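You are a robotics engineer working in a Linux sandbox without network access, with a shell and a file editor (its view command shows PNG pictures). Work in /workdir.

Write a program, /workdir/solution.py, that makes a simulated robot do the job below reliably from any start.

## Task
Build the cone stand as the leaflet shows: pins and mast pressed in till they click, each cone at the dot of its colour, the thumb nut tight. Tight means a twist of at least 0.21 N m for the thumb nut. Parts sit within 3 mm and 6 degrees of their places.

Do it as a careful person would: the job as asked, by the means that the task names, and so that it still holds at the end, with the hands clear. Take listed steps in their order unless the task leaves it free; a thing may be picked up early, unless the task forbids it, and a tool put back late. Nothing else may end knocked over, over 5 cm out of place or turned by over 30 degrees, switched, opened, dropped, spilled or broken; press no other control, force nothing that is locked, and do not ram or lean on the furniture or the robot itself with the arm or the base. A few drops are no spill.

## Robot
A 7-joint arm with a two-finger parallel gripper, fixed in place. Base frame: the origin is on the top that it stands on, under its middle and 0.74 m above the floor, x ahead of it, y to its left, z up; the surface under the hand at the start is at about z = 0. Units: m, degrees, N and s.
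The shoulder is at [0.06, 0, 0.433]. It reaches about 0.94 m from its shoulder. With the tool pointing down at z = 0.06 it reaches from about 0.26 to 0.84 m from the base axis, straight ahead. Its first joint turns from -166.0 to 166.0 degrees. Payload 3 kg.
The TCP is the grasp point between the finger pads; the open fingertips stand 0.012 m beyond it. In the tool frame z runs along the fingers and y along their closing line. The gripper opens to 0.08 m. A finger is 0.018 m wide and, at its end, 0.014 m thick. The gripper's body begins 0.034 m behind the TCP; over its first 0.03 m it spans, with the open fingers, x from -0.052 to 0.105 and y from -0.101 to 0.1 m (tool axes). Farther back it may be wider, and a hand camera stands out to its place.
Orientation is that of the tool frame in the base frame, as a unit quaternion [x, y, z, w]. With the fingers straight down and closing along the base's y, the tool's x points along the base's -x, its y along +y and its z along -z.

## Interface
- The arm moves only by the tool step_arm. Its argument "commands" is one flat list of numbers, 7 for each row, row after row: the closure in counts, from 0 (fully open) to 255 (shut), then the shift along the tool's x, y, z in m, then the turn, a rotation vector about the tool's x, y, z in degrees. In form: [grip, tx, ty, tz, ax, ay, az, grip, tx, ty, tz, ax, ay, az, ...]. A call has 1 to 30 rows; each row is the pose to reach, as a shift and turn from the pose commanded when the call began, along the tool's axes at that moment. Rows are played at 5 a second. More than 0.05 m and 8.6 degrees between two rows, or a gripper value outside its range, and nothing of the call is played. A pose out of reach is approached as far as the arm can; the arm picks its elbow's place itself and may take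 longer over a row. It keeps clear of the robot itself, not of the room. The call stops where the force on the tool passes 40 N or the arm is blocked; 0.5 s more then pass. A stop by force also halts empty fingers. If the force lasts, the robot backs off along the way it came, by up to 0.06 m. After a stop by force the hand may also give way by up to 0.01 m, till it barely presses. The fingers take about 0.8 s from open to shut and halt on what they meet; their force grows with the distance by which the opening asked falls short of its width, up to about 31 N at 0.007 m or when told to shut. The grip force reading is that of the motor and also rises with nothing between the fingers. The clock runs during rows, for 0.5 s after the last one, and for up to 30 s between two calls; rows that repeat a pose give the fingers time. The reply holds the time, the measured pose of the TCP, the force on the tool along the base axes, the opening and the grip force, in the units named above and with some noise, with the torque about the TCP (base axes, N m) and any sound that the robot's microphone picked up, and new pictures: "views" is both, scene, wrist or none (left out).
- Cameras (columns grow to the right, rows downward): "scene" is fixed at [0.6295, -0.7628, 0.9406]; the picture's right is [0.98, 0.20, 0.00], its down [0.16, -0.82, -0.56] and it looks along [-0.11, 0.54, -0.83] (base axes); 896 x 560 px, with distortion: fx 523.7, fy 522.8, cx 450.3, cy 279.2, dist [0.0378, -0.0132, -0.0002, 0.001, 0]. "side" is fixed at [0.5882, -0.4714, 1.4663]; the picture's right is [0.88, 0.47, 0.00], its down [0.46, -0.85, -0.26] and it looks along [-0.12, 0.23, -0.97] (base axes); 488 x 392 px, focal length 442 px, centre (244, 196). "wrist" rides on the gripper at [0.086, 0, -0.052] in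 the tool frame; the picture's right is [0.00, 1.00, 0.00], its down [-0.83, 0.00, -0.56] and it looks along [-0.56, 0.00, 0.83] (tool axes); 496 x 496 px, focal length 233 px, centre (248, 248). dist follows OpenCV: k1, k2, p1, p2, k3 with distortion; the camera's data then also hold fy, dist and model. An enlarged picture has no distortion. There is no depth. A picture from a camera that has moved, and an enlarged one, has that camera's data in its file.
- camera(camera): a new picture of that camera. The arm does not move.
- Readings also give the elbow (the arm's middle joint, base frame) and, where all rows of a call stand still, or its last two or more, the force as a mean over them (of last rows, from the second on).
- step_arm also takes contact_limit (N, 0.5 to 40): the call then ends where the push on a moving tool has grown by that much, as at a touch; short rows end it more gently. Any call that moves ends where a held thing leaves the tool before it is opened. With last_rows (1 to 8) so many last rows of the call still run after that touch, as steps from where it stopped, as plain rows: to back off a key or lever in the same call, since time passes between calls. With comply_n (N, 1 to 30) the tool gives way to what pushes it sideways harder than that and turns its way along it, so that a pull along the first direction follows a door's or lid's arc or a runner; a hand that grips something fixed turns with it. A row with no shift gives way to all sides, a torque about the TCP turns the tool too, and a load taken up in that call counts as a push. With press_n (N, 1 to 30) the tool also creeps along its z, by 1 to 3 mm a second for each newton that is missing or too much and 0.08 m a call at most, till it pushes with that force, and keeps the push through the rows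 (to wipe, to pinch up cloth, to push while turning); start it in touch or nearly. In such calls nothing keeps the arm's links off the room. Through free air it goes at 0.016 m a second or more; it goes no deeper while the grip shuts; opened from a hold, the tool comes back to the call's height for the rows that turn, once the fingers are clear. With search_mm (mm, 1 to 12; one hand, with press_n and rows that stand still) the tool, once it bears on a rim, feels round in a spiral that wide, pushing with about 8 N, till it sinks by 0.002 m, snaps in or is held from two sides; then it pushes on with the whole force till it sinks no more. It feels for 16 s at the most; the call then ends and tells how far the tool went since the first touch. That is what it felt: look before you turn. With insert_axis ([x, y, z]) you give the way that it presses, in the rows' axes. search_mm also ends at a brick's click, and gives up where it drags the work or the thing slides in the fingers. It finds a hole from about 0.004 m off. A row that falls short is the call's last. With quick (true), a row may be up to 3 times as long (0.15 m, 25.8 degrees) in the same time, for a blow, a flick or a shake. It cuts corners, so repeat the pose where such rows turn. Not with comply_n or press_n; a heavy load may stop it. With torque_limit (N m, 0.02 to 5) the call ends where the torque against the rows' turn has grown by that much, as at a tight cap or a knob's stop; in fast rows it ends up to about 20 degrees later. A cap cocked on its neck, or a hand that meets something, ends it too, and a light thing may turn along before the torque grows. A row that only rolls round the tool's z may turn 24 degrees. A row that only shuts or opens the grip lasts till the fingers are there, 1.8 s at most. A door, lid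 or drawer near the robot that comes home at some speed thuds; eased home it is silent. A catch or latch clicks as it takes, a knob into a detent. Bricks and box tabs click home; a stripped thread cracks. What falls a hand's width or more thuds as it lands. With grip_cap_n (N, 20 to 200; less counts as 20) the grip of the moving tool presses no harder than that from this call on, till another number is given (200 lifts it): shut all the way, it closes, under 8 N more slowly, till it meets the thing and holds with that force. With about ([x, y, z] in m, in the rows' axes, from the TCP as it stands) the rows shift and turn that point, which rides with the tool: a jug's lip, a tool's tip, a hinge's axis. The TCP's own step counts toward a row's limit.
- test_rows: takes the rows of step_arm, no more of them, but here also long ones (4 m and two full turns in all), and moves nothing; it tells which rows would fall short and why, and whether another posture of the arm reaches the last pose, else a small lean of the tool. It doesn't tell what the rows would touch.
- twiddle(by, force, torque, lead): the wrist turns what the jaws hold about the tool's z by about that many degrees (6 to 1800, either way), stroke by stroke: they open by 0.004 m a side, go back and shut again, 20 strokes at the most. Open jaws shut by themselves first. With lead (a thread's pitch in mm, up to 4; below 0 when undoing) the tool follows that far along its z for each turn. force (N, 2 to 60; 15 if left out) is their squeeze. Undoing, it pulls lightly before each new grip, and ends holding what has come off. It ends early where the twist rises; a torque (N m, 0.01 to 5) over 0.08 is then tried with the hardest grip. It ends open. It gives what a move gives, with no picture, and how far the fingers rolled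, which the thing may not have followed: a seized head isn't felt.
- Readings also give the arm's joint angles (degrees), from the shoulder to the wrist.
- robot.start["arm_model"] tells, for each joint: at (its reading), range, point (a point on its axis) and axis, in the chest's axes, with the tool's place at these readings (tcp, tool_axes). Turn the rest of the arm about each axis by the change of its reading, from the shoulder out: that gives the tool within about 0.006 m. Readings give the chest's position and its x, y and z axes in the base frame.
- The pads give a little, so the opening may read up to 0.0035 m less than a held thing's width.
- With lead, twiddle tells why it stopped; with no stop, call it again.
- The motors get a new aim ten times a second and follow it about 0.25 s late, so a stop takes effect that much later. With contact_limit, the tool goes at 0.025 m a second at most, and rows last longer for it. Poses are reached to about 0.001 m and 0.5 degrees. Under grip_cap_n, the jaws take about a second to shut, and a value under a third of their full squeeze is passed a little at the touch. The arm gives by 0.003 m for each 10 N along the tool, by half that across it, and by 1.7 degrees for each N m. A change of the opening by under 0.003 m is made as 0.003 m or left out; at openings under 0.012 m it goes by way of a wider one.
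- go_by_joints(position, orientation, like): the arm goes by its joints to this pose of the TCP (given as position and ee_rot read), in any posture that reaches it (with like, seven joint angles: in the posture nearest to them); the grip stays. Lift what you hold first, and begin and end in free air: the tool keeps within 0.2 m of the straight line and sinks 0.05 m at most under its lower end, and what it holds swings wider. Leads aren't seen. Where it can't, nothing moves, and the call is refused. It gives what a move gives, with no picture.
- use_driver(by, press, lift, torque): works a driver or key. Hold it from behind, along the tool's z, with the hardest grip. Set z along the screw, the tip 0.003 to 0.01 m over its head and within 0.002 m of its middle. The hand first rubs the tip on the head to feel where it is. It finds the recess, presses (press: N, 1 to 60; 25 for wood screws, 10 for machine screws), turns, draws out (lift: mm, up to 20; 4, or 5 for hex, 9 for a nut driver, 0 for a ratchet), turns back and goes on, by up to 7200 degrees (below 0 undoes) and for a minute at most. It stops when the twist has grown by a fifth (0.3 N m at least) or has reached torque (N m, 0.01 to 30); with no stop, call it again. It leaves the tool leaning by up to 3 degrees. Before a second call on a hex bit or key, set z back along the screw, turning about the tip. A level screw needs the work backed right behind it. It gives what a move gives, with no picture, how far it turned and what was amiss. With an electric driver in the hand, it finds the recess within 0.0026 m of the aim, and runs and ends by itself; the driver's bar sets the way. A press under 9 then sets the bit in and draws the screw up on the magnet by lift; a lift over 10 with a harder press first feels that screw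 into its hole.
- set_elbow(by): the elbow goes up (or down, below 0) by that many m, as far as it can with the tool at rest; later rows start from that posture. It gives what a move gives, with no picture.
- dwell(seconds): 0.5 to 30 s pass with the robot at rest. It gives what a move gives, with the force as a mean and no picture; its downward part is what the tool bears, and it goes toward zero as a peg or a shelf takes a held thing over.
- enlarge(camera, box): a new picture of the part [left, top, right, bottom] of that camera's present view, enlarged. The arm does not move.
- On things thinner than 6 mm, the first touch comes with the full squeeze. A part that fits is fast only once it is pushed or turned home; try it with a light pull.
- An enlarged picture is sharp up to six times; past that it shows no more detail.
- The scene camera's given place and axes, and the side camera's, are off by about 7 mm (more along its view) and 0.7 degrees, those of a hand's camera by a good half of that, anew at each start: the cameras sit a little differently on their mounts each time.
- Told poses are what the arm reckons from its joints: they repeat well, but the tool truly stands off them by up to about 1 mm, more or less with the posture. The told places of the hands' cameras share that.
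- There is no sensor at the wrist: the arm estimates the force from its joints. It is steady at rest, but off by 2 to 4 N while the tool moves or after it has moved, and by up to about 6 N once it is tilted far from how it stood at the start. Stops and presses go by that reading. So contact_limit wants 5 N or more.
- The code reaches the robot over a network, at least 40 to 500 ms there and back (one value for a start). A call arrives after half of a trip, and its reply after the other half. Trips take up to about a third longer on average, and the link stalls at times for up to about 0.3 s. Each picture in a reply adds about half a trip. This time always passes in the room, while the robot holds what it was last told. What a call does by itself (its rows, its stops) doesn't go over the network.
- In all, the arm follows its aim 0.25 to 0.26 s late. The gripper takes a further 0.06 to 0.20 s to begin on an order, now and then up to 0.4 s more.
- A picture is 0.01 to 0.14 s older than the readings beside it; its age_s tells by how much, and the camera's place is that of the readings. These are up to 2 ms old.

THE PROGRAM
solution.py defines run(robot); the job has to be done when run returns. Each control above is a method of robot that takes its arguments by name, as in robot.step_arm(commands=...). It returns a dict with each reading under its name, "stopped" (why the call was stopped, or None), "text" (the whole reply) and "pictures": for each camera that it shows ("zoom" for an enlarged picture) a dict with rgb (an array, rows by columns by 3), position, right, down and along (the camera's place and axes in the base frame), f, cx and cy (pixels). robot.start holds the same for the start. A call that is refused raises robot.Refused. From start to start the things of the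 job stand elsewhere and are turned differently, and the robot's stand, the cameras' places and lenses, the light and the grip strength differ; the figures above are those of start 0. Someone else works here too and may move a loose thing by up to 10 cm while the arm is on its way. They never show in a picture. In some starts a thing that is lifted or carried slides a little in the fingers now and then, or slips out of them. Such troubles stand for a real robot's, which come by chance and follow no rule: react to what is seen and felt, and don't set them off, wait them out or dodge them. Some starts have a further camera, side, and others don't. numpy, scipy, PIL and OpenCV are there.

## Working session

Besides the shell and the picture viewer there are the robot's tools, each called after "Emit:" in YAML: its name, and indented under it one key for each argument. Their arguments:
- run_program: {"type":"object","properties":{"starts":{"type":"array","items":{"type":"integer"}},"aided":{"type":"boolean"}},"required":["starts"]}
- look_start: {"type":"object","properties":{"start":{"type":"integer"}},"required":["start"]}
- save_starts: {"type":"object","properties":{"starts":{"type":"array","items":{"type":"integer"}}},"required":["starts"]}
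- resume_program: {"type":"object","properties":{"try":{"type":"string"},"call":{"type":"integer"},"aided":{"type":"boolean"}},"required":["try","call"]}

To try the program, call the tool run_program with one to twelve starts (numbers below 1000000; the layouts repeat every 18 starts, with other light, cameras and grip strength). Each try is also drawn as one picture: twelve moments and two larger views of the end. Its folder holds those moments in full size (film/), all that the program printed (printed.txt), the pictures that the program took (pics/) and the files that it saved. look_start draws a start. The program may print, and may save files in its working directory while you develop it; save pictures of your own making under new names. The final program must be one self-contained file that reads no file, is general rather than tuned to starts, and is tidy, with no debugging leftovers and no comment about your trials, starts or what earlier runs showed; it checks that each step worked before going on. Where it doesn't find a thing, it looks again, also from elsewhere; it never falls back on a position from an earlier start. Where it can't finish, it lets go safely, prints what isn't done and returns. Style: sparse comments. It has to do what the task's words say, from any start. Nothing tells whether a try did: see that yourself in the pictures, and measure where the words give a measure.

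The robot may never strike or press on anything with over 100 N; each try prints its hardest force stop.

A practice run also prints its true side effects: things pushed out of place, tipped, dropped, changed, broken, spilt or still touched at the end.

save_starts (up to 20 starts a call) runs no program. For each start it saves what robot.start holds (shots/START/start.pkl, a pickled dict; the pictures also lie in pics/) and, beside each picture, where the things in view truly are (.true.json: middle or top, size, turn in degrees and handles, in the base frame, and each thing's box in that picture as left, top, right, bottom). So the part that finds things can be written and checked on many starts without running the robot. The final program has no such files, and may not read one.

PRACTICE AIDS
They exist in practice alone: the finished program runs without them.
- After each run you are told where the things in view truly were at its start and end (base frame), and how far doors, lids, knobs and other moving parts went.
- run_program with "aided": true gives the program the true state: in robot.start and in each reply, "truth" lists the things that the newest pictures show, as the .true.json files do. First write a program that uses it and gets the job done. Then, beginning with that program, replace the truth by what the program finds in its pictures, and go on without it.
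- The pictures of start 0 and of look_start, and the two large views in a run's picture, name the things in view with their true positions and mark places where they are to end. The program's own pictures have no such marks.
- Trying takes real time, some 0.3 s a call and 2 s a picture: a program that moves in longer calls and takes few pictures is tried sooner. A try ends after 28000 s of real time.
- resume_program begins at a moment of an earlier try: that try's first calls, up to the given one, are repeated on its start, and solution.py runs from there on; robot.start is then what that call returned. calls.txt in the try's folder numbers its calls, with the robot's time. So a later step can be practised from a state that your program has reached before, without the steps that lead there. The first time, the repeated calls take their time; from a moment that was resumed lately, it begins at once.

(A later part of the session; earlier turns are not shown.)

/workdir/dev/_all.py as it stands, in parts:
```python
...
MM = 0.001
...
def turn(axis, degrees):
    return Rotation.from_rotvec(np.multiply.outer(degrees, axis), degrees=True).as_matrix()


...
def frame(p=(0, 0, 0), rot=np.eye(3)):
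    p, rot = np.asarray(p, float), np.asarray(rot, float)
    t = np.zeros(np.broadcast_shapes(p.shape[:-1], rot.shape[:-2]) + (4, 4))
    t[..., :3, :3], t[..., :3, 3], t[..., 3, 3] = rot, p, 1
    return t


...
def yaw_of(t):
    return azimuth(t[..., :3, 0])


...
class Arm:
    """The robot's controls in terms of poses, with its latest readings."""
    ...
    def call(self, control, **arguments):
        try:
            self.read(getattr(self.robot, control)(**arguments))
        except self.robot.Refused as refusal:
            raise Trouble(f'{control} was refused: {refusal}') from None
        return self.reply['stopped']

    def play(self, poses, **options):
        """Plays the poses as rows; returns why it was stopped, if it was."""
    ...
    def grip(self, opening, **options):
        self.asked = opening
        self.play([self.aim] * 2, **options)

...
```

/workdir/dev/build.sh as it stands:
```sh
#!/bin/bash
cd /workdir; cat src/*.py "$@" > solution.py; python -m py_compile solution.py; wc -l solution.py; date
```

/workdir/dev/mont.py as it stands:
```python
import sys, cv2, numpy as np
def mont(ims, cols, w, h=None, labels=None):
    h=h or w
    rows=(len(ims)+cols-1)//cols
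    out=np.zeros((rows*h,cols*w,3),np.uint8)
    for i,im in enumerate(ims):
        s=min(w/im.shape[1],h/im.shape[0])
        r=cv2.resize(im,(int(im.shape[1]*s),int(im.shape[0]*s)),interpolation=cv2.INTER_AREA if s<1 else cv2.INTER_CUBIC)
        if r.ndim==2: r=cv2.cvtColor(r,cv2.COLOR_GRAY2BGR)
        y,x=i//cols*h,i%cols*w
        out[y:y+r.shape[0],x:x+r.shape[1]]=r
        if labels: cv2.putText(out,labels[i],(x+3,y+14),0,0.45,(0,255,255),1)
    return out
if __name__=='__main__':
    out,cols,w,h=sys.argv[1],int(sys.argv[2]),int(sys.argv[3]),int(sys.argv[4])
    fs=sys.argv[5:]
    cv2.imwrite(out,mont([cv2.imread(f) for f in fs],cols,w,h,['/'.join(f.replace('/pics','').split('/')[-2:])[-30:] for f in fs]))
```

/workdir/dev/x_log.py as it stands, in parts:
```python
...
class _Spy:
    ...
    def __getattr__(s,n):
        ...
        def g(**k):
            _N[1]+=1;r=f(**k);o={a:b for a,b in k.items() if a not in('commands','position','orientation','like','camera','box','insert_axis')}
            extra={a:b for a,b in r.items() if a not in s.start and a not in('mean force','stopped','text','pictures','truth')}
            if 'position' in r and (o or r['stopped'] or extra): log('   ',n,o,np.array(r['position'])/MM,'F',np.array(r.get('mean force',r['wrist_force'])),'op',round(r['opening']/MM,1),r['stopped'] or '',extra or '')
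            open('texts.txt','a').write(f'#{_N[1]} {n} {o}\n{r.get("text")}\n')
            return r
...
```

```bash
cd /workdir/runs/009_start14 && wc -l log.txt && awk '/STEP/{n++} n<=1||n==5||n==6||n>=7' log.txt | cut -c1-330 | sed 's/  */ /g'
```

```text
511 log.txt
 1 step_arm {} [476.2 294.6 420.1] F [ 1.9 0.4 -2.5] op 80.0 {"joints allow a turn about the tool's z of": [80.0, -240.0]}
 4 step_arm {} [162.2 398.9 426.9] F [ 0.4 0.24 -1.14] op 80.0 {"joints allow a turn about the tool's z of": [120.0, -210.0]}
 13 step_arm {} [384.3 76.6 420.7] F [-0.84 0.12 -2.36] op 80.0 {"joints allow a turn about the tool's z of": [130.0, -270.0]}
 22 step_arm {} [601.6 359.3 426.6] F [-1.71 -0.47 -0.89] op 80.0 {"joints allow a turn about the tool's z of": [120.0, -220.0]}
 31 step_arm {} [781.6 161.9 440.9] F [-0.4 1.4 -1.06] op 80.0 {"joints allow a turn about the tool's z of": [120.0, -220.0]}
 38 corr [-0.54 1.15 -2.74 -0. -0.3 -0.16]
 40 step_arm {} [537.7 267.8 253.7] F [-0.65 1.42 -3.51] op 80.0 {"joints allow a turn about the tool's z of": [220.0, -150.0]}
 49 step_arm {} [522.5 281.7 253.7] F [-0.09 1.41 -0.75] op 80.0 {"joints allow a turn about the tool's z of": [100.0, -270.0]}
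 58 step_arm {} [533.3 298.9 253.3] F [-0.61 0.67 -2.91] op 80.0 {"joints allow a turn about the tool's z of": [50.0, -320.0]}
 67 step_arm {} [552.4 291.6 253.7] F [ 0.61 1.11 -3.1 ] op 80.0 {"joints allow a turn about the tool's z of": [330.0, -30.0]}
 74 corr [-1.39 0.58 -2.91 -0.06 -0.32 -0.12] 8
 74 STEP pin 0 0.0
 75 step_arm {} [552.4 291.6 253.7] F [ 0.63 1.1 -3.06] op 80.0 {"joints allow a turn about the tool's z of": [330.0, -30.0]}
 78 step_arm {} [ 66.8 336. 166. ] F [ 0.36 1.11 -3.76] op 80.0 {"joints allow a turn about the tool's z of": [70.0, -350.0]}
 79 fit 1 ['pin'] [ 67.31 336.29 5. ] 0.85 n87 [ 0.48 -0.39 0. 0. 0. -0. ]
 80 step_arm {} [ 66.8 336.1 166. ] F [ 0.66 1.39 -3.81] op 23.8 {"joints allow a turn about the tool's z of": [70.0, -350.0]}
 81 step_arm {} [ 67.4 336.9 122.2] F [ 1.4 0.8 -1.1] op 23.8 {"joints allow a turn about the tool's z of": [80.0, -350.0]}
 82 step_arm {} [ 67.4 336.7 122. ] F [ 0.7 -0.1 -1.2] op 23.8 {"joints allow a turn about the tool's z of": [80.0, -350.0]}
 83 step_arm {} [ 66.7 336.1 121.8] F [ 0.4 0.5 -2.7] op 23.8 {"joints allow a turn about the tool's z of": [80.0, -350.0]}
 84 step_arm {} [ 68. 336.1 121.9] F [ 1.7 0.9 -1.3] op 23.8 {"joints allow a turn about the tool's z of": [80.0, -350.0]}
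 85 step_arm {'contact_limit': 10} [ 67.1 335.9 91. ] F [ 0.5 1.1 -3.1] op 23.8 {"joints allow a turn about the tool's z of": [90.0, -360.0]}
 86 step_arm {} [ 67.5 336.4 91. ] F [ 0.1 -0.3 -1.5] op 23.8 {"joints allow a turn about the tool's z of": [90.0, -360.0]}
 87 step_arm {} [ 67.5 336.4 91. ] F [-0.1 0.1 -0.9] op 23.8 {"joints allow a turn about the tool's z of": [90.0, -360.0]}
 88 step_arm {} [ 67.4 336.7 91. ] F [ 0.9 -0.3 -3.2] op 23.8 {"joints allow a turn about the tool's z of": [90.0, -360.0]}
 89 step_arm {} [ 67.4 336.7 91.1] F [ 0.91 -0.38 -3.13] op 8.0 {"joints allow a turn about the tool's z of": [90.0, -360.0]}
 89 opening 0.008 [ 0.91 -0.38 -3.13]
 90 step_arm {} [ 66.4 336. 165.4] F [ 0.6 1. -3.4] op 8.0 {"joints allow a turn about the tool's z of": [70.0, -350.0]}
 91 fit 2 ['pin'] hand 0.85 n105 [-0.07 0.12 -0.24 0.04 -0.06 0. ]
 94 step_arm {} [422.1 269.4 151.5] F [ 1.37 0.77 -1.8 ] op 8.0 {"joints allow a turn about the tool's z of": [350.0, -70.0]}
 95 fit 3 ['base'] [538.41 283.18 0. ] 0.86 n539 [-0.31 -0.09 0. 0. 0. -0.03]
 96 fit 4 ['pin'] hand 0.72 n105 [ 0.52 0.06 -0.16 -0.16 0.01 0.01]
 97 step_arm {} [421.3 267.9 120.2] F [ 1.7 1.4 -3.3] op 8.0 {"joints allow a turn about the tool's z of": [350.0, -70.0]}
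 98 step_arm {} [421.1 267.6 119.2] F [-0.1 0.5 -1.7] op 8.0 {"joints allow a turn about the tool's z of": [350.0, -70.0]}
 99 step_arm {} [421.9 268.5 120.2] F [-0.1 1.2 -3.2] op 8.0 {"joints allow a turn about the tool's z of": [350.0, -70.0]}
 100 step_arm {} [421.4 268.8 119.7] F [-0.6 0.6 -3.6] op 8.0 {"joints allow a turn about the tool's z of": [350.0, -70.0]}
 100 miss [-0.33 0.39 0.1 0.21 0.26 0.24] bias [-0.22 0.03 0.39 -0.08 -0.05 0.07]
 101 fit 5 ['base'] [538.54 282.88 0. ] 0.86 n462 [ 0.13 -0.3 0. 0. 0. 0.01]
 102 fit 6 ['pin'] hand 0.84 n105 [ 0.53 0.33 0.08 -0.06 -0.19 0.04]
 103 step_arm {} [420.7 267.9 115.6] F [ 0.4 -1.8 -3. ] op 8.0 {"joints allow a turn about the tool's z of": [350.0, -70.0]}
 104 step_arm {} [420.8 267.7 115.4] F [ 0.8 -1.8 -1.7] op 8.0 {"joints allow a turn about the tool's z of": [350.0, -70.0]}
 105 step_arm {} [421. 267.9 116.1] F [ 1.8 -0.2 -2.5] op 8.0 {"joints allow a turn about the tool's z of": [350.0, -70.0]}
 106 step_arm {} [421. 267.8 115.9] F [ 1.7 0.3 -2.2] op 8.0 {"joints allow a turn about the tool's z of": [350.0, -70.0]}
 107 step_arm {'contact_limit': 8} [421.3 267.9 101. ] F [-0.3 0.3 -1.8] op 8.0 stopped in row 7: the force on the tool changed by as much as was asked; the commanded pose now lies on the row's line, as far along as the tool got {"joints allow a turn about the tool's z of": [350.0, -70.0], 'stopped in row 7': "the force on 
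 107 height [ 0.28 -0.12 7.31 -0.1 0.07 -0.17]
 108 step_arm {'press_n': 10} [421.9 267.9 99.7] F [-1.55 -2.61 8.15] op 8.0 {"joints allow a turn about the tool's z of": [350.0, -70.0]}
 108 height [ 0.88 -0.14 6.01 -0.1 0.07 -0.17]
 109 step_arm {'press_n': 18} [422.5 268.8 96.2] F [-2.57 -1.19 14.07] op 8.0 {"joints allow a turn about the tool's z of": [350.0, -70.0], 'heard': 'snap'}
 109 height [ 1.88 0.7 2.52 -0.13 -0.19 -0.27]
 110 step_arm {'press_n': 28} [423.1 269.8 96. ] F [-4.46 -1.53 26.72] op 8.0 {"joints allow a turn about the tool's z of": [350.0, -70.0]}
 110 height [ 2.76 1.96 2.32 0.05 -0.37 -0.27]
 111 fit 7 ['pin'] hand 0.80 n80 [-0.35 -0.1 -0.24 0.31 -2.67 0.06]
 111 height [-0.92 -0.4 2.58 -1.43 1.87 -0.33]
 112 step_arm {} [423.1 269.7 96. ] F [ 0.08 -0.8 -2.57] op 23.9 {"joints allow a turn about the tool's z of": [350.0, -70.0]}
 113 step_arm {} [421.4 268.1 142.3] F [ 1.3 1.4 -1.8] op 23.9 {"joints allow a turn about the tool's z of": [350.0, -70.0]}
 114 step_arm {} [421.4 268.1 142.1] F [ 1.42 1.42 -1.86] op 79.6 {"joints allow a turn about the tool's z of": [350.0, -70.0]}
 115 fit 8 ['pin'] [420.99 267.96 11.39] 0.88 n98 [ 0.1 -0.13 0.81 -0.03 0.02 0.01]
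 234 STEP seat 42 0.0
 235 step_arm {} [655.3 273.4 142. ] F [ 0.29 -0.11 -2.6 ] op 79.6 {"joints allow a turn about the tool's z of": [100.0, -260.0]}
 239 step_arm {} [332.5 -37.3 89.9] F [-0.77 0.46 -2.76] op 79.6 {"joints allow a turn about the tool's z of": [160.0, -250.0]}
 240 fit 33 ['seat'] [332.85 -38.08 0. ] 0.92 n179 [ 0.19 -0.66 0. 0. 0. 0. ]
 241 step_arm {} [332.5 -37.3 89.9] F [-0.92 0.72 -2.61] op 45.8 {"joints allow a turn about the tool's z of": [160.0, -250.0]}
 242 step_arm {} [332.9 -38.6 48.1] F [-0.6 0. -0.1] op 45.8 {"joints allow a turn about the tool's z of": [160.0, -250.0]}
 243 step_arm {} [333.5 -37.6 48. ] F [-0.2 0. -3.4] op 45.8 {"joints allow a turn about the tool's z of": [160.0, -250.0]}
 244 step_arm {} [332.3 -38.1 48.1] F [ 0.1 -0.5 -1.7] op 45.8 {"joints allow a turn about the tool's z of": [160.0, -250.0]}
 245 step_arm {} [332.8 -38.5 48.1] F [-0.5 0.3 -2.3] op 45.8 {"joints allow a turn about the tool's z of": [160.0, -250.0]}
 246 step_arm {'contact_limit': 10} [332.5 -37.5 19.2] F [-1.4 0.6 1. ] op 45.8 {"joints allow a turn about the tool's z of": [160.0, -250.0]}
 247 step_arm {} [333.4 -38.1 20.3] F [-3.2 1.3 -0.4] op 45.8 {"joints allow a turn about the tool's z of": [160.0, -250.0]}
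 248 step_arm {} [333.3 -38. 20.2] F [-3.2 1.4 -0.4] op 45.8 {"joints allow a turn about the tool's z of": [160.0, -250.0]}
 249 step_arm {} [331.9 -38.2 19.3] F [-0.1 0.8 0.3] op 45.8 {"joints allow a turn about the tool's z of": [160.0, -250.0]}
 250 step_arm {} [331.8 -38.1 19.2] F [-0.08 1.02 0. ] op 29.3 {"joints allow a turn about the tool's z of": [160.0, -250.0]}
 250 opening 0.0293 [-0.08 1.02 0. ]
 251 step_arm {} [331.9 -38.4 89.8] F [-2.6 0.3 -1.4] op 29.1 {"joints allow a turn about the tool's z of": [160.0, -250.0]}
 252 fit 34 ['seat'] hand 0.93 n120 [ 0.11 -0.35 -0.19 -0.01 -0.08 -0.05]
 254 step_arm {} [421.8 268.6 168.2] F [ 1.26 1.32 -5.7 ] op 29.1 {"joints allow a turn about the tool's z of": [150.0, -180.0]}
 255 fit 35 ['base'] [538.76 283.28 0. ] 0.87 n636 [ 0.19 0.25 0. 0. 0. -0.01]
 256 fit 36 ['seat'] hand 0.86 n121 [ 0.1 -0.12 0.66 0.01 0.17 0.13]
 257 step_arm {} [422.3 268.9 135.1] F [ 1.1 0. -4. ] op 29.1 {"joints allow a turn about the tool's z of": [150.0, -180.0]}
 258 step_arm {} [421.6 267.9 136.1] F [ 0.5 2.1 -3.6] op 29.1 {"joints allow a turn about the tool's z of": [220.0, -180.0]}
 259 step_arm {} [422.3 268.6 134.6] F [-0.2 1.3 -2.6] op 29.1 {"joints allow a turn about the tool's z of": [220.0, -180.0]}
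 260 step_arm {} [422.6 268.8 135.8] F [ 1.5 1.5 -3.1] op 29.1 {"joints allow a turn about the tool's z of": [150.0, -180.0]}
 260 miss [-0.2 0.53 0.21 -0.07 -0.09 0.23] bias [ 0.31 0.19 0.07 -0.06 -0.04 0.06]
 261 fit 37 ['base'] [538.78 283.45 0. ] 0.87 n624 [ 0.02 -0.49 0. 0. 0. 0.34]
 262 fit 38 ['seat'] hand 0.88 n120 [-0.13 0.07 -0.13 -0. 0.01 -0.05]
 263 step_arm {} [422.4 268.4 131.4] F [ 0.6 2.6 -2.9] op 29.1 {"joints allow a turn about the tool's z of": [220.0, -180.0]}
 264 step_arm {} [422.4 268.3 131.4] F [ 0.9 1. -3.1] op 29.1 {"joints allow a turn about the tool's z of": [220.0, -180.0]}
 265 step_arm {} [422.4 268.2 131.7] F [ 2. 0.4 -4. ] op 29.1 {"joints allow a turn about the tool's z of": [220.0, -180.0]}
 266 step_arm {} [422.4 268.2 131.8] F [ 1.9 0.4 -3.9] op 29.1 {"joints allow a turn about the tool's z of": [220.0, -180.0]}
 267 step_arm {'contact_limit': 8} [422.2 268.9 45.2] F [ 1.8 1.8 -1.3] op 29.1 stopped in row 30: the force on the tool changed by as much as was asked; the commanded pose now lies on the row's line, as far along as the tool got {"joints allow a turn about the tool's z of": [220.0, -190.0], 'stopped in row 30': "the force
 267 height [-0.27 0.36 -0.29 -0.03 0.22 0.12]
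 268 fit 39 ['seat'] hand 0.92 n70 [ 0.31 -0.25 -0.19 0.02 0.12 0.22]
 268 height [ 0.05 0.44 0.06 -0.03 0.02 -0.04]
 269 step_arm {} [422.2 268.8 45.1] F [ 1.9 1.55 -1.88] op 46.2 {"joints allow a turn about the tool's z of": [220.0, -190.0]}
 270 step_arm {} [422.3 268.6 167. ] F [ 0.2 0.3 -3.1] op 46.2 {"joints allow a turn about the tool's z of": [150.0, -180.0]}
 271 step_arm {} [422.3 268.7 167. ] F [ 0.15 0.27 -3. ] op 80.0 {"joints allow a turn about the tool's z of": [150.0, -180.0]}
 272 fit 40 ['seat'] [422.35 269.4 25.89] 0.94 n132 [ 0.25 -0.09 -0.16 0.01 -0.13 0. ]
 272 STEP seat 16 0.036000000000000004
 273 step_arm {} [422.3 268.7 167. ] F [ 0.18 0.25 -2.98] op 80.0 {"joints allow a turn about the tool's z of": [150.0, -180.0]}
 276 step_arm {} [262.2 469.9 88.9] F [ 0.95 -0.87 -1.94] op 80.0 {"joints allow a turn about the tool's z of": [150.0, -250.0]}
 277 fit 41 ['seat'] [262.56 469.06 0. ] 0.89 n204 [ 0.53 -0.48 0. 0. 0. 0. ]
 278 step_arm {} [261.8 469.1 88.8] F [-0.42 1.04 -1.96] op 46.0 {"joints allow a turn about the tool's z of": [150.0, -250.0]}
 279 step_arm {} [262.9 469.5 47.1] F [ 0.2 -1.2 -3.2] op 46.0 {"joints allow a turn about the tool's z of": [150.0, -250.0]}
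 280 step_arm {} [262.9 469.4 47.2] F [ 0.3 -1.2 -3.2] op 46.0 {"joints allow a turn about the tool's z of": [150.0, -250.0]}
 281 step_arm {} [262.5 468.8 46.9] F [-1. -1. -2.2] op 46.0 {"joints allow a turn about the tool's z of": [150.0, -250.0]}
 282 step_arm {} [262.5 468.8 46.8] F [-1. -0.9 -2.2] op 46.0 {"joints allow a turn about the tool's z of": [150.0, -250.0]}
 283 step_arm {'contact_limit': 10} [262.3 468.9 18.8] F [-3.4 1.5 -2.4] op 46.0 {"joints allow a turn about the tool's z of": [150.0, -250.0]}
 284 step_arm {} [262.5 469. 19.9] F [-1.2 1.9 -1. ] op 46.0 {"joints allow a turn about the tool's z of": [150.0, -250.0]}
 285 step_arm {} [263.3 469.5 18.8] F [-1.6 -1.2 -3.1] op 46.0 {"joints allow a turn about the tool's z of": [150.0, -250.0]}
 286 step_arm {} [261.8 469.6 18.8] F [-2.1 0.1 -1.2] op 46.0 {"joints allow a turn about the tool's z of": [150.0, -250.0]}
 287 step_arm {} [261.8 469.6 18.8] F [-2.21 0.17 -1.2 ] op 28.7 {"joints allow a turn about the tool's z of": [150.0, -250.0]}
 287 opening 0.0287 [-2.21 0.17 -1.2 ]
 288 step_arm {} [262.1 468.7 88.7] F [-1.2 -1.3 -3.6] op 28.7 {"joints allow a turn about the tool's z of": [150.0, -250.0]}
 289 fit 42 ['seat'] hand 0.86 n124 [ 0.14 0.88 -0.06 -0.02 -0.1 -0.06]
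 292 step_arm {} [656. 274.2 167.5] F [-1.84 0.65 -1.77] op 28.7 {"joints allow a turn about the tool's z of": [90.0, -280.0]}
 293 fit 43 ['base'] [538.38 283.16 0. ] 0.90 n589 [-0.41 -0.29 0. 0. 0. -0.02]
 294 fit 44 ['seat'] hand 0.90 n125 [ 0.14 0.08 -0.2 -0.11 -0.15 -0.36]
 295 step_arm {} [655.8 273.3 134. ] F [ 0.4 -0.5 -1.2] op 28.7 {"joints allow a turn about the tool's z of": [90.0, -280.0]}
 296 step_arm {} [655.6 273.3 134.1] F [-0.5 1.2 -1.4] op 28.7 {"joints allow a turn about the tool's z of": [90.0, -280.0]}
 297 step_arm {} [655.5 273.1 135.1] F [-0.2 0.5 -2.1] op 28.7 {"joints allow a turn about the tool's z of": [90.0, -280.0]}
 298 step_arm {} [656.3 273.7 134.2] F [-1.2 -0.1 -0.1] op 28.7 {"joints allow a turn about the tool's z of": [90.0, -280.0]}
 298 miss [ 0.34 -0.53 -0.18 -0.13 -0.29 0.25] bias [-0.14 -0.22 -0.03 -0.21 -0.15 0.07]
 299 fit 45 ['base'] [538.34 282.91 0. ] 0.87 n549 [-0.03 0.43 0. 0. 0. 0.01]
 300 fit 46 ['seat'] hand 0.91 n124 [-0.09 -0.15 -0.2 -0.03 -0.05 -0.09]
 301 step_arm {} [655.3 272.9 130.3] F [ 0.7 0.4 -1.9] op 28.7 {"joints allow a turn about the tool's z of": [90.0, -280.0]}
 302 step_arm {} [656.1 274.1 130.3] F [ 0.2 0.3 -2.4] op 28.7 {"joints allow a turn about the tool's z of": [90.0, -280.0]}
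 303 step_arm {} [655.6 273.2 130.2] F [-0.4 0.1 -2.7] op 28.7 {"joints allow a turn about the tool's z of": [90.0, -280.0]}
 304 step_arm {} [655.5 273.3 130.1] F [-0.3 0.2 -2.7] op 28.7 {"joints allow a turn about the tool's z of": [90.0, -280.0]}
 305 step_arm {'contact_limit': 8} [656.1 273.2 80.3] F [-0.1 -0.5 -0.2] op 28.7 {"joints allow a turn about the tool's z of": [90.0, -280.0]}
 305 height [ 0.39 -0.21 36. -0.15 -0.07 -0.09]
 306 fit 47 ['seat'] hand 0.81 n107 [0.33 0.13 0. 0.08 0.25 0.25]
 306 height [ 0.1 0.06 36.09 -0.15 0.22 -0.31]
 307 step_arm {} [656.1 273.4 80.5] F [ 0.27 0.23 -0.65] op 45.6 {"joints allow a turn about the tool's z of": [90.0, -280.0]}
 308 step_arm {} [655.2 273. 166.1] F [ 0.2 -0.2 -2.2] op 45.6 {"joints allow a turn about the tool's z of": [90.0, -280.0]}
 309 step_arm {} [655.2 273.1 166. ] F [ 0.14 -0.15 -2.25] op 79.6 {"joints allow a turn about the tool's z of": [90.0, -280.0]}
 310 fit 48 ['seat'] [655.47 273.08 25.87] 0.83 n166 [-0.09 -0.23 -0.13 0.08 -0.07 0. ]
 310 STEP yellow cone -32 0.0
 311 step_arm {} [655.2 273.1 166. ] F [ 0.14 -0.16 -2.27] op 79.6 {"joints allow a turn about the tool's z of": [90.0, -280.0]}
 314 step_arm {} [912.4 132.2 161. ] F [ 3.12 1.4 -3.5 ] op 79.6 {"joints allow a turn about the tool's z of": [150.0, -220.0]}
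 315 fit 49 ['yellow cone'] [912.86 131.57 0. ] 0.67 n241 [-0.05 0.47 0. 0. 0. 0. ]
 316 step_arm {} [912.4 132.2 161. ] F [ 3.13 1.39 -3.49] op 61.6 {"joints allow a turn about the tool's z of": [150.0, -220.0]}
< truncated lines 141-222 >
... z of": [220.0, -200.0]}
 392 fit 65 ['thread guide'] [509.38 158.72 0. ] 0.91 n429 [-0.02 -0.63 0. 0. 0. -0.06]
 393 step_arm {} [509.8 159.3 74. ] F [ 0.7 -0.66 -2.41] op 39.5 {"joints allow a turn about the tool's z of": [220.0, -200.0]}
 394 step_arm {} [509.4 158.8 36.5] F [ 0.5 0.9 -0.4] op 39.5 {"joints allow a turn about the tool's z of": [230.0, -200.0]}
 395 step_arm {} [509.4 158.5 37.9] F [-1. 0.7 -2.1] op 39.5 {"joints allow a turn about the tool's z of": [230.0, -200.0]}
 396 step_arm {} [509.1 158.8 36.6] F [ 0.7 0.5 -1.7] op 39.5 {"joints allow a turn about the tool's z of": [230.0, -200.0]}
 397 step_arm {} [509.2 158.7 36.7] F [ 1.6 -0.7 -2.3] op 39.5 {"joints allow a turn about the tool's z of": [230.0, -200.0]}
 398 step_arm {'contact_limit': 10} [509.3 158.6 14.1] F [ 0.2 -0.1 -1.3] op 39.5 {"joints allow a turn about the tool's z of": [230.0, -200.0]}
 399 step_arm {} [509.4 158.5 14.2] F [-0.9 0. -2.6] op 39.5 {"joints allow a turn about the tool's z of": [230.0, -200.0]}
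 400 step_arm {} [509.3 158.8 14.1] F [ 0.4 2.1 -1.2] op 39.5 {"joints allow a turn about the tool's z of": [230.0, -200.0]}
 401 step_arm {} [509.3 159. 14.1] F [-0.5 0.6 -3.1] op 39.5 {"joints allow a turn about the tool's z of": [230.0, -200.0]}
 402 step_arm {} [509.4 158.9 14.1] F [-0.38 0.46 -2.93] op 23.9 {"joints allow a turn about the tool's z of": [230.0, -200.0]}
 402 opening 0.0239 [-0.38 0.46 -2.93]
 403 step_arm {} [508.8 159.4 73.7] F [-0.5 0. -4.3] op 23.9 {"joints allow a turn about the tool's z of": [220.0, -200.0]}
 404 fit 66 ['thread guide'] hand 0.92 n249 [ 0.31 0.02 -0.24 -0.03 -0.13 -0.14]
 407 step_arm {} [537.6 322.9 282.8] F [ 0.8 -1.29 -3.71] op 23.9 {"joints allow a turn about the tool's z of": [210.0, -160.0]}
 408 fit 67 ['base'] [538.71 283.15 0. ] 0.92 n522 [ 0.24 0.16 0. 0. 0. -0.06]
 409 fit 68 ['thread guide'] hand 0.90 n249 [-0.29 -0.13 0.08 0. 0.14 0.01]
 410 step_arm {} [537.7 322.9 250.7] F [ 0.4 1.9 -4.3] op 23.9 {"joints allow a turn about the tool's z of": [210.0, -190.0]}
 411 step_arm {} [537.6 324.1 250.8] F [-0.1 0. -0.9] op 23.9 {"joints allow a turn about the tool's z of": [210.0, -190.0]}
 412 step_arm {} [537.5 323.5 251.1] F [ 3.3 -0.7 -4.1] op 23.9 {"joints allow a turn about the tool's z of": [210.0, -190.0]}
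 413 step_arm {} [537.5 323.5 251.2] F [ 3.2 -0.7 -4.1] op 23.9 {"joints allow a turn about the tool's z of": [210.0, -190.0]}
 413 miss [ 0.1 -0.13 0.26 -0.18 -0.1 0.11] bias [ 0.33 -0.23 -0.16 -0.15 -0.14 0.19]
 414 fit 69 ['base'] [538.47 283.31 0. ] 0.92 n556 [-0.24 0.16 0. 0. 0. 0.3 ]
 415 fit 70 ['thread guide'] hand 0.87 n249 [ 0.08 0.3 0.1 -0.04 -0.11 0.1 ]
 416 step_arm {} [537.2 323.5 247.3] F [-0.4 0.6 -2.5] op 23.9 {"joints allow a turn about the tool's z of": [210.0, -190.0]}
 417 step_arm {} [538. 323. 247.] F [-0.8 0.7 -3.4] op 23.9 {"joints allow a turn about the tool's z of": [210.0, -190.0]}
 418 step_arm {} [538.2 324.2 246.8] F [ 0.7 -0.6 -3.4] op 23.9 {"joints allow a turn about the tool's z of": [210.0, -190.0]}
 419 step_arm {} [537.3 323.4 246.4] F [ 0.9 0.2 -2.8] op 23.9 {"joints allow a turn about the tool's z of": [210.0, -190.0]}
 420 step_arm {'contact_limit': 8} [537.6 323.9 204.4] F [-0.8 1.6 -1.3] op 23.9 stopped in row 17: the force on the tool changed by as much as was asked; the commanded pose now lies on the row's line, as far along as the tool got {"joints allow a turn about the tool's z of": [210.0, -190.0], 'stopped in row 17': "the force
 420 height [-0.09 0.28 0.36 0.09 -0.06 0.05]
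 421 fit 71 ['thread guide'] hand 0.87 n244 [-0.05 -0.25 -0.06 0.02 0.02 -0.1 ]
 421 height [ 0.16 0.33 0.42 0.07 -0.08 0.15]
 422 step_arm {} [537.6 323.9 204.3] F [-0.85 1.53 -1.35] op 40.1 {"joints allow a turn about the tool's z of": [210.0, -190.0]}
 423 step_arm {} [537.6 323.5 283.1] F [-0.2 0.2 -2.2] op 40.1 {"joints allow a turn about the tool's z of": [180.0, -160.0]}
 424 step_arm {} [537.6 323.5 283. ] F [-0.28 0.09 -2.22] op 80.0 {"joints allow a turn about the tool's z of": [180.0, -160.0]}
 425 fit 72 ['thread guide'] [537.83 323.45 188.85] 0.82 n466 [ 0. -0.18 -1.57 0.2 -0.01 -0.56]
 425 STEP washer 0 0.0
 426 step_arm {} [537.6 323.5 283. ] F [-0.26 0.08 -2.2 ] op 80.0 {"joints allow a turn about the tool's z of": [180.0, -160.0]}
 429 step_arm {} [691.4 106.6 73.5] F [-0.21 1.42 -0.52] op 80.0 {"joints allow a turn about the tool's z of": [140.0, -250.0]}
 430 fit 73 ['washer'] [690.96 105.62 0. ] 0.97 n69 [0.23 0.38 0. 0. 0. 0. ]
 431 step_arm {} [691.4 106.6 73.4] F [-0.21 1.43 -0.5 ] op 37.6 {"joints allow a turn about the tool's z of": [140.0, -250.0]}
 432 step_arm {} [690.2 105.7 24.7] F [ 1.4 -0.1 -1.1] op 37.6 {"joints allow a turn about the tool's z of": [140.0, -250.0]}
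 433 step_arm {} [691. 105.1 24.7] F [-0.4 2.4 -1.8] op 37.6 {"joints allow a turn about the tool's z of": [140.0, -250.0]}
 434 step_arm {} [690.9 105.7 25.3] F [ 1.2 0. -1.8] op 37.6 {"joints allow a turn about the tool's z of": [140.0, -250.0]}
 435 step_arm {} [691.1 105.7 25.3] F [ 1.9 1. -2.1] op 37.6 {"joints allow a turn about the tool's z of": [140.0, -250.0]}
 436 step_arm {'contact_limit': 10} [691.1 106.1 13.2] F [ 1.3 -0.4 1.5] op 37.6 {"joints allow a turn about the tool's z of": [140.0, -250.0]}
 437 step_arm {} [691.1 106. 13.1] F [ 1.4 -0.4 1.6] op 37.6 {"joints allow a turn about the tool's z of": [140.0, -250.0]}
 438 step_arm {} [691. 104.6 12.8] F [ 1.1 0.8 -2.2] op 37.6 {"joints allow a turn about the tool's z of": [140.0, -250.0]}
 439 step_arm {} [690.8 105.8 13.9] F [ 0.9 -1. -2.1] op 37.6 {"joints allow a turn about the tool's z of": [140.0, -250.0]}
 440 step_arm {} [690.8 105.8 13.9] F [ 0.87 -1. -2.02] op 20.7 {"joints allow a turn about the tool's z of": [140.0, -250.0]}
 440 opening 0.0207 [ 0.87 -1. -2.02]
 441 step_arm {} [690.8 105.7 73.8] F [ 0.4 -0.8 -2.9] op 20.7 {"joints allow a turn about the tool's z of": [140.0, -250.0]}
 442 fit 74 ['washer'] hand 0.97 n38 [ 0.72 0.38 -0.42 0.04 0.14 -0.01]
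 445 step_arm {} [537.5 323.6 282. ] F [ 1.44 2.01 -1.83] op 20.7 {"joints allow a turn about the tool's z of": [250.0, -120.0]}
 446 fit 75 ['base'] [538.65 283.34 0. ] 0.94 n433 [0.19 0.04 0. 0. 0. 0.01]
 447 fit 76 ['washer'] hand 0.99 n38 [ 0.02 -0.41 0.05 0.07 0.08 -0.05]
 448 step_arm {} [537.6 323.3 250.6] F [ 0.4 0.4 -1.5] op 20.7 {"joints allow a turn about the tool's z of": [250.0, -150.0]}
 449 step_arm {} [537.6 323.2 250.7] F [ 0.2 0.3 -3.4] op 20.7 {"joints allow a turn about the tool's z of": [250.0, -150.0]}
 450 step_arm {} [536.8 323.7 250.5] F [ 0. -1.1 -2.2] op 20.7 {"joints allow a turn about the tool's z of": [250.0, -150.0]}
 451 step_arm {} [537.7 324. 250.6] F [ 1.6 1.2 -2.3] op 20.7 {"joints allow a turn about the tool's z of": [250.0, -150.0]}
 451 miss [0.03 0.53 0.07 0.06 0.11 0.19] bias [-0.15 0.18 0.08 0. 0.16 0.02]
 452 fit 77 ['base'] [538.72 283.01 0. ] 0.95 n374 [-0.6 0.33 0. 0. 0. -0.35]
 453 fit 78 ['washer'] hand 0.98 n38 [-0.07 0.12 -0. -0.04 0.12 0.02]
 454 step_arm {} [537. 323.5 246.1] F [-0.8 0.9 -2.1] op 20.7 {"joints allow a turn about the tool's z of": [250.0, -150.0]}
 455 step_arm {} [537.7 322.7 246.2] F [-0.9 -1. -1.3] op 20.7 {"joints allow a turn about the tool's z of": [250.0, -150.0]}
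 456 step_arm {} [537.4 324.1 246.9] F [ 2.6 0.3 -3.1] op 20.7 {"joints allow a turn about the tool's z of": [250.0, -150.0]}
 457 step_arm {} [537.8 322.8 246.1] F [ 1.1 -0.1 -1.8] op 20.7 {"joints allow a turn about the tool's z of": [250.0, -150.0]}
 458 step_arm {'contact_limit': 8} [538.3 323.2 241.3] F [-0.9 -0.1 -2.3] op 20.7 stopped in row 4: the force on the tool changed by as much as was asked; the commanded pose now lies on the row's line, as far along as the tool got {"joints allow a turn about the tool's z of": [250.0, -150.0], 'stopped in row 4': "the force o
 458 height [ 0.69 -0.09 17.77 0.18 0.33 0.19]
 459 fit 79 ['washer'] hand 0.97 n38 [ 0.33 0.02 -0.19 -0.11 -0.81 0. ]
 459 height [ 0.74 -0.23 17.95 0.72 0.93 0.18]
 460 step_arm {} [538.3 323.2 241.3] F [-0.6 0. -2.68] op 37.6 {"joints allow a turn about the tool's z of": [250.0, -150.0]}
 461 step_arm {} [537.5 323.5 300.4] F [ 0.9 2.1 -2.8] op 37.6 {"joints allow a turn about the tool's z of": [220.0, -120.0]}
 462 step_arm {} [537.9 323.3 300.3] F [-0.01 0.7 -2.62] op 80.0 {"joints allow a turn about the tool's z of": [220.0, -120.0]}
 463 fit 80 ['washer'] [538.67 322.76 228.01] 0.06 n69 [-0.01 -0.03 0.06 -0.05 -0.01 0.01]
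 463 STEP thumb nut 0 0.0
 464 step_arm {} [537.9 323.3 300.3] F [-1.04 -0.06 -2.29] op 80.0 {"joints allow a turn about the tool's z of": [220.0, -120.0]}
 467 step_arm {} [769. 94.9 76.5] F [ 1.62 -0.83 -2.39] op 80.0 {"joints allow a turn about the tool's z of": [180.0, -190.0]}
 468 fit 81 ['thumb nut'] [769.51 94.21 0. ] 0.59 n112 [0.26 0.51 0. 0. 0. 0. ]
 469 step_arm {} [769. 94.9 76.5] F [ 1.63 -0.81 -2.39] op 44.1 {"joints allow a turn about the tool's z of": [180.0, -190.0]}
 470 step_arm {} [769.9 94. 30.2] F [-0.7 0.9 -1.2] op 44.1 {"joints allow a turn about the tool's z of": [180.0, -190.0]}
 471 step_arm {} [769.3 94.8 31.6] F [ 0.3 0. -2.2] op 44.1 {"joints allow a turn about the tool's z of": [180.0, -190.0]}
 472 step_arm {} [769.3 94.3 31.2] F [ 2.4 -0.4 -3.9] op 44.1 {"joints allow a turn about the tool's z of": [180.0, -190.0]}
 473 step_arm {} [769.9 93.5 30. ] F [ 0.2 -1.6 -2.5] op 44.1 {"joints allow a turn about the tool's z of": [180.0, -190.0]}
 474 step_arm {'contact_limit': 10} [769.2 94.8 17.1] F [ 0.6 -2.4 -0.4] op 44.1 {"joints allow a turn about the tool's z of": [180.0, -190.0]}
 475 step_arm {} [770. 93.8 15.7] F [ 0.4 -1.6 -1.8] op 44.1 {"joints allow a turn about the tool's z of": [180.0, -190.0]}
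 476 step_arm {} [769.2 94.5 15.6] F [-0.1 1.5 -2.6] op 44.1 {"joints allow a turn about the tool's z of": [180.0, -190.0]}
 477 step_arm {} [769.2 94.5 15.6] F [-0.1 1.6 -2.6] op 44.1 {"joints allow a turn about the tool's z of": [180.0, -190.0]}
 478 step_arm {} [770. 94.2 17.2] F [ 1.66 -0.28 -0.05] op 27.2 {"joints allow a turn about the tool's z of": [180.0, -190.0]}
 478 opening 0.0272 [ 1.66 -0.28 -0.05]
 479 step_arm {} [769.8 94.1 76.1] F [ 0.8 2.1 -0.9] op 27.2 {"joints allow a turn about the tool's z of": [180.0, -190.0]}
 480 fit 82 ['thumb nut'] hand 0.24 n80 [-1.05 0.18 1.48 -0.14 2.1 0.03]
 483 step_arm {} [537.7 323.2 284.5] F [ 1.08 0.82 -3.13] op 27.2 {"joints allow a turn about the tool's z of": [140.0, -200.0]}
 484 fit 83 ['base'] [538.62 283.43 0. ] 0.96 n434 [-0.11 0.42 0. 0. 0. 0.02]
 485 fit 84 ['thumb nut'] hand 0.13 n79 [ 0.49 -0.39 -0.18 0.06 -1.57 0.01]
 486 step_arm {} [537.3 323.1 253.4] F [ 0.9 -0.6 -3.8] op 27.2 {"joints allow a turn about the tool's z of": [170.0, -230.0]}
 487 step_arm {} [538. 324. 252.2] F [ 1.6 -0.3 -1.5] op 27.2 {"joints allow a turn about the tool's z of": [170.0, -230.0]}
 488 step_arm {} [537.5 323.1 253.1] F [ 1.6 -1. -3.1] op 27.2 {"joints allow a turn about the tool's z of": [170.0, -230.0]}
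 489 step_arm {} [537.2 324.2 252.3] F [ 0.4 -0.5 -2.6] op 27.2 {"joints allow a turn about the tool's z of": [170.0, -230.0]}
 489 miss [ 0.21 -0.54 -0.3 -0.21 0.16 0.12] bias [-0.25 -0.03 0.1 -0.17 0.07 0.18]
 490 fit 85 ['base'] [538.49 283.11 0. ] 0.92 n401 [-0.12 0.34 0. 0. 0. 0.01]
 491 fit 86 ['thumb nut'] hand 0.12 n76 [ 1.59 0.03 -0.93 -0.06 1.39 0.02]
 492 step_arm {} [538.1 323.2 248. ] F [ 2.2 0.6 -1. ] op 27.2 {"joints allow a turn about the tool's z of": [170.0, -230.0]}
 493 step_arm {} [537.3 323.7 249.5] F [ 1.5 0.4 -4.3] op 27.2 {"joints allow a turn about the tool's z of": [170.0, -230.0]}
 494 step_arm {} [537.6 323.8 248.2] F [ 0.6 0.1 -1.7] op 27.2 {"joints allow a turn about the tool's z of": [170.0, -230.0]}
 495 step_arm {} [536.6 323. 248.7] F [ 0.2 -0.2 -2.4] op 27.2 {"joints allow a turn about the tool's z of": [170.0, -230.0]}
 496 step_arm {'contact_limit': 8} [537.5 323.4 241.1] F [ 3.3 2. -2.4] op 27.2 stopped in row 6: the force on the tool changed by as much as was asked; the commanded pose now lies on the row's line, as far along as the tool got {"joints allow a turn about the tool's z of": [170.0, -230.0], 'stopped in row 6': "the force o
 496 height [ 0.19 0.08 7.5 0.2 -0.17 0.32]
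 497 fit 87 ['thumb nut'] hand 0.43 n80 [ 0.82 0.26 0.61 0.07 -0.47 0. ]
 497 height [ 0.19 0.08 7.5 0.2 -0.17 0.32]
 498 twiddle {'by': 1800, 'force': 15, 'torque': 0.3, 'lead': 1.0} [537.3 323.6 236.9] F [ 0.83 -1.13 -2.91] op 43.1 {'fingers rolled': 1050.0, 'strokes': 7}
 498 height [ -0.57 0.94 3.3 1.49 1.4 -151.12] clock: 653.5
position: [0.5373, 0.3236, 0.2369]
ee_rot: [0.765, 0.643, 0.012, -0.002]
wrist_force: [1.0, -1.1, -3.3]
mean force: [0.83, -1.13, -2.91]
wrist_torque: [0.04, 0.11, -0.09]
opening: 0.0431
grip_force: 0.1
joint angles: [66.6, 24.4, -32.6, 122.0, 21.8, 37.8, 119.1]
elbow: [0.1779, 0.16, 0.6919]
chest position: [0.0001, 0.0001, 0.433]
chest axes: [[1.0, 0.0, 0.0], [0.0, 1.0, 0.0], [0.0, 0.0, 1.0]]
fingers rolled: 1050.0
strokes: 7
 499 twiddle {'by': 1800, 'force': 15, 'torque': 0.3, 'lead': 1.0} [536.8 323.2 235.2] F [ 0.86 -0.3 -3.63] op 42.4 {'fingers rolled': 900.0, 'strokes': 6}
 499 height [ -1.06 0.64 1.6 1.65 1.82 -151.76] clock: 715.1
position: [0.5368, 0.3232, 0.2352]
ee_rot: [0.769, 0.639, 0.014, -0.004]
wrist_force: [0.9, 0.1, -4.1]
mean force: [0.86, -0.3, -3.63]
wrist_torque: [-0.05, 0.12, -0.1]
opening: 0.0424
grip_force: 0.1
joint angles: [67.4, 24.7, -33.3, 122.2, 23.1, 37.5, 118.8]
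elbow: [0.177, 0.1622, 0.6909]
chest position: [0.0001, 0.0001, 0.433]
chest axes: [[1.0, 0.0, 0.0], [0.0, 1.0, 0.0], [0.0, 0.0, 1.0]]
fingers rolled: 900.0
strokes: 6
 500 twiddle {'by': 1800, 'force': 15, 'torque': 0.3, 'lead': 1.0} [537.2 322.4 234.3] F [ 2.01 1.1 -3.55] op 41.0 the twist at the wrist rose to the torque asked for {'fingers rolled': 209.0, 'strokes': 5}
 500 height [ 0.23 -0.45 0.71 0.74 -1.41 32.77] clock: 756.8
position: [0.5372, 0.3224, 0.2343]
ee_rot: [-0.669, 0.743, 0.003, 0.014]
wrist_force: [2.0, 1.4, -3.8]
mean force: [2.01, 1.1, -3.55]
wrist_torque: [-0.22, 0.21, -0.03]
opening: 0.041
grip_force: 0.0
joint angles: [28.8, 20.7, 5.1, 123.1, -2.1, 34.7, -48.8]
elbow: [0.222, 0.097, 0.6999]
chest position: [0.0001, 0.0001, 0.433]
chest axes: [[1.0, 0.0, 0.0], [0.0, 1.0, 0.0], [0.0, 0.0, 1.0]]
fingers rolled: 209.0
strokes: 5
stopped: the twist at the wrist rose to the torque asked for
 501 step_arm {} [537.2 322.5 234.3] F [ 2.04 1.37 -3.82] op 44.1 {"joints allow a turn about the tool's z of": [210.0, -200.0]}
 502 step_arm {} [536.7 322.6 286. ] F [ 0.3 -0.6 -2.8] op 44.1 {"joints allow a turn about the tool's z of": [200.0, -190.0]}
 503 step_arm {} [536.7 322.6 285.9] F [ 0.18 -0.58 -2.85] op 80.0 {"joints allow a turn about the tool's z of": [200.0, -190.0]}
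 504 fit 88 ['thumb nut'] [537.54 323.06 219.47] 0.48 n71 [-0.38 0.4 0.76 -0.41 -0. -0.15]
```

```bash
cd /workdir
sed -i "s/if a not in s.start and a not in(/if a not in s.start and not a.startswith(('joints allow','stopped in')) and a not in(/; s/r\['stopped'\] or '',extra/(r['stopped'] or '').replace('the force on the tool changed by as much as was asked','TOUCH').split('; the commanded')[0],extra/" dev/x_log.py
cd runs/009_start14; python ../../dev/mont.py ../../v/a.png 4 400 400 fits/{081,082,084,087,088,080,007,002}.jpg; awk '/STEP/{n++} n==2||n==3||n==4||n==7||n==8' log.txt | grep -E "STEP|press_n|height|opening" | sed 's/{"joints.*of": [^]]*\]//; s/  */ /g; s/step_arm//' | cut -c1-110
```

```text
 115 STEP pin 0 0.0
 130 opening 0.008 [ 2.26 0.81 -2.18]
 148 height [ 0.02 -0.03 7.42 0.15 -0.23 0.1 ]
 149  {'press_n': 10} [499.7 271.1 95.7] F [-1.97 -0.11 6.27] op 8.0 , 'heard': 'snap'}
 149 height [ 0.73 0.87 2.62 0.3 -0.16 0.1 ]
 150  {'press_n': 18} [500.5 271.9 95.5] F [-2.79 -0.8 15.88] op 8.0 }
 150 height [ 1.65 1.44 2.42 0.15 -0.23 0.1 ]
 151  {'press_n': 28} [501.1 272.1 95.4] F [-4.69 -2.09 26.68] op 8.0 }
 151 height [ 2.47 1.72 2.32 0.22 -0.37 0.1 ]
 152 height [ 2.47 1.72 2.32 0.22 -0.37 0.1 ]
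 156 STEP pin 0 0.0
 171 opening 0.0072 [ 0.67 0.77 -2.08]
 187 height [-0.27 -0.14 5.11 -0.02 0.12 -0.03]
 188  {'press_n': 10} [578.1 273.3 95.9] F [-1.6 -1.6 7.79] op 8.0 , 'heard': 'snap'}
 188 height [ 0.92 1.2 2.51 0.09 0.08 -0.03]
 189  {'press_n': 18} [579.1 273.6 95.7] F [-3.89 -2.93 16.94] op 8.0 }
 189 height [ 1.92 1.48 2.31 0.09 0.08 -0.03]
 190  {'press_n': 28} [579.6 273.8 95.7] F [-6.37 -4.08 26.75] op 8.0 }
 190 height [ 2.65 1.77 2.31 0.16 -0.06 -0.17]
 191 height [ 2.65 1.77 2.31 0.16 -0.06 -0.17]
 195 STEP pin 24 0.0
 207 opening 0.008 [-0.43 1.36 -2.38]
 226 height [-0.35 0.34 6.27 0.14 0.52 0.5 ]
 227  {'press_n': 10} [656. 274. 98.7] F [-1.78 -0.36 6.72] op 8.0 , 'heard': 'snap'}
 227 height [-0.09 0.6 2.27 0.12 0.55 0.38]
 228  {'press_n': 18} [656.8 274.4 98.5] F [-3.43 -0.39 16.42] op 8.0 }
 228 height [0.55 1. 2.07 0.13 0.66 0.38]
 229  {'press_n': 28} [658.2 274.8 98.2] F [-8.38 -3.36 26. ] op 8.0 }
 229 height [2.34 1.34 1.77 0.11 0.41 0.38]
 230 height [-0.89 -0.01 2.22 -0.74 2.32 -1.22]
 310 STEP yellow cone -32 0.0
 325 opening 0.045 [ 2.72 0.31 -3.39]
 343 height [ 0.46 0.09 0.33 -0.04 -0.13 -0.05]
 344 height [ 0.53 -0.16 0.39 -0.08 -0.29 -0.21]
 348 STEP mast 0 0.0
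 362 opening 0.0097 [-0.49 -0.26 -1.67]
 379 height [ 1.96 -0.27 1.5 -0.04 -0.23 -0.16]
 380  {'press_n': 10} [539.4 323.9 204.6] F [-0.9 1.28 8.48] op 9.7 }
 380 height [ 2.19 0.19 1.1 0.04 -0.15 -0.17]
 381  {'press_n': 18} [538.1 324.2 203.3] F [-4.14 -1.97 16.24] op 9.7 , 'heard': 'snap'}
 381 height [ 1.45 0.51 -0.2 0.04 -0.31 -0.16]
 382  {'press_n': 28} [538.1 324.2 203.3] F [-7.6 -4.9 25.86] op 9.7 }
 382 height [ 1.72 0.78 -0.2 0.12 -0.39 -0.16]
 383 height [ 0.24 -1.11 0.35 -0.54 0.12 -0.04]
```

View /workdir/v/a.png

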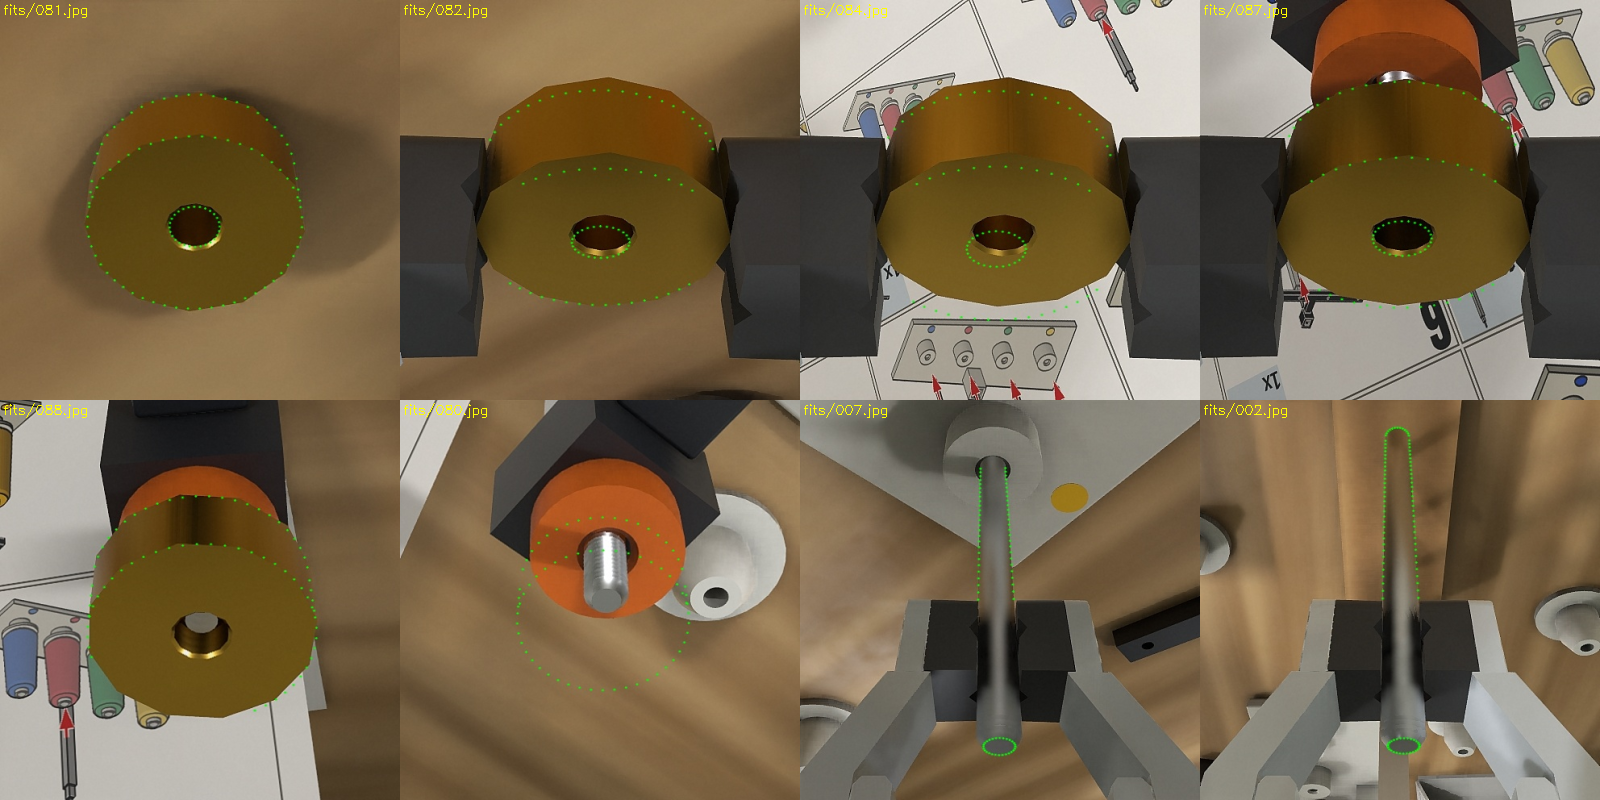

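```bash
cd /workdir && sed -n 497,502p runs/009_start14/calls.txt | cut -c1-200; cat > dev/x_exp2.py <<'E'
def run(robot):
    arm=Arm(robot)
    print([t for t in robot.camera(camera='wrist').get('truth',[]) if 'nut' in str(t) or 'mast' in str(t)])
    def roll(deg,n):
        for i in range(n):
            arm.play([arm.aim@frame(rot=turn(Z,deg))]*3)
            print(f"({yaw_of(arm.tool):.1f} {arm.reply['wrist_torque'][2]:.2f} {arm.opening/MM:.1f}{arm.reply.get('heard','')})",end=' ')
        print()
    roll(3,3);roll(-3,3);roll(3,2)
    arm.grip(0);roll(3,25)
    arm.grip(.04)
    for t in (.3,.4,.5,.7,1.0,2):
        arm.call('twiddle',by=200,force=15,torque=t,lead=1.0);print(t,arm.reply['text'].split('\n')[12:],arm.reply['position'])
E
dev/build.sh dev/x_exp2.py
```

```text
497 588.9 s enlarge
498 653.5 s twiddle
499 715.1 s twiddle
500 756.8 s twiddle
501 757.8 s step_arm
502 759.4 s step_arm
1335 solution.py
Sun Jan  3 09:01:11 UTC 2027
```

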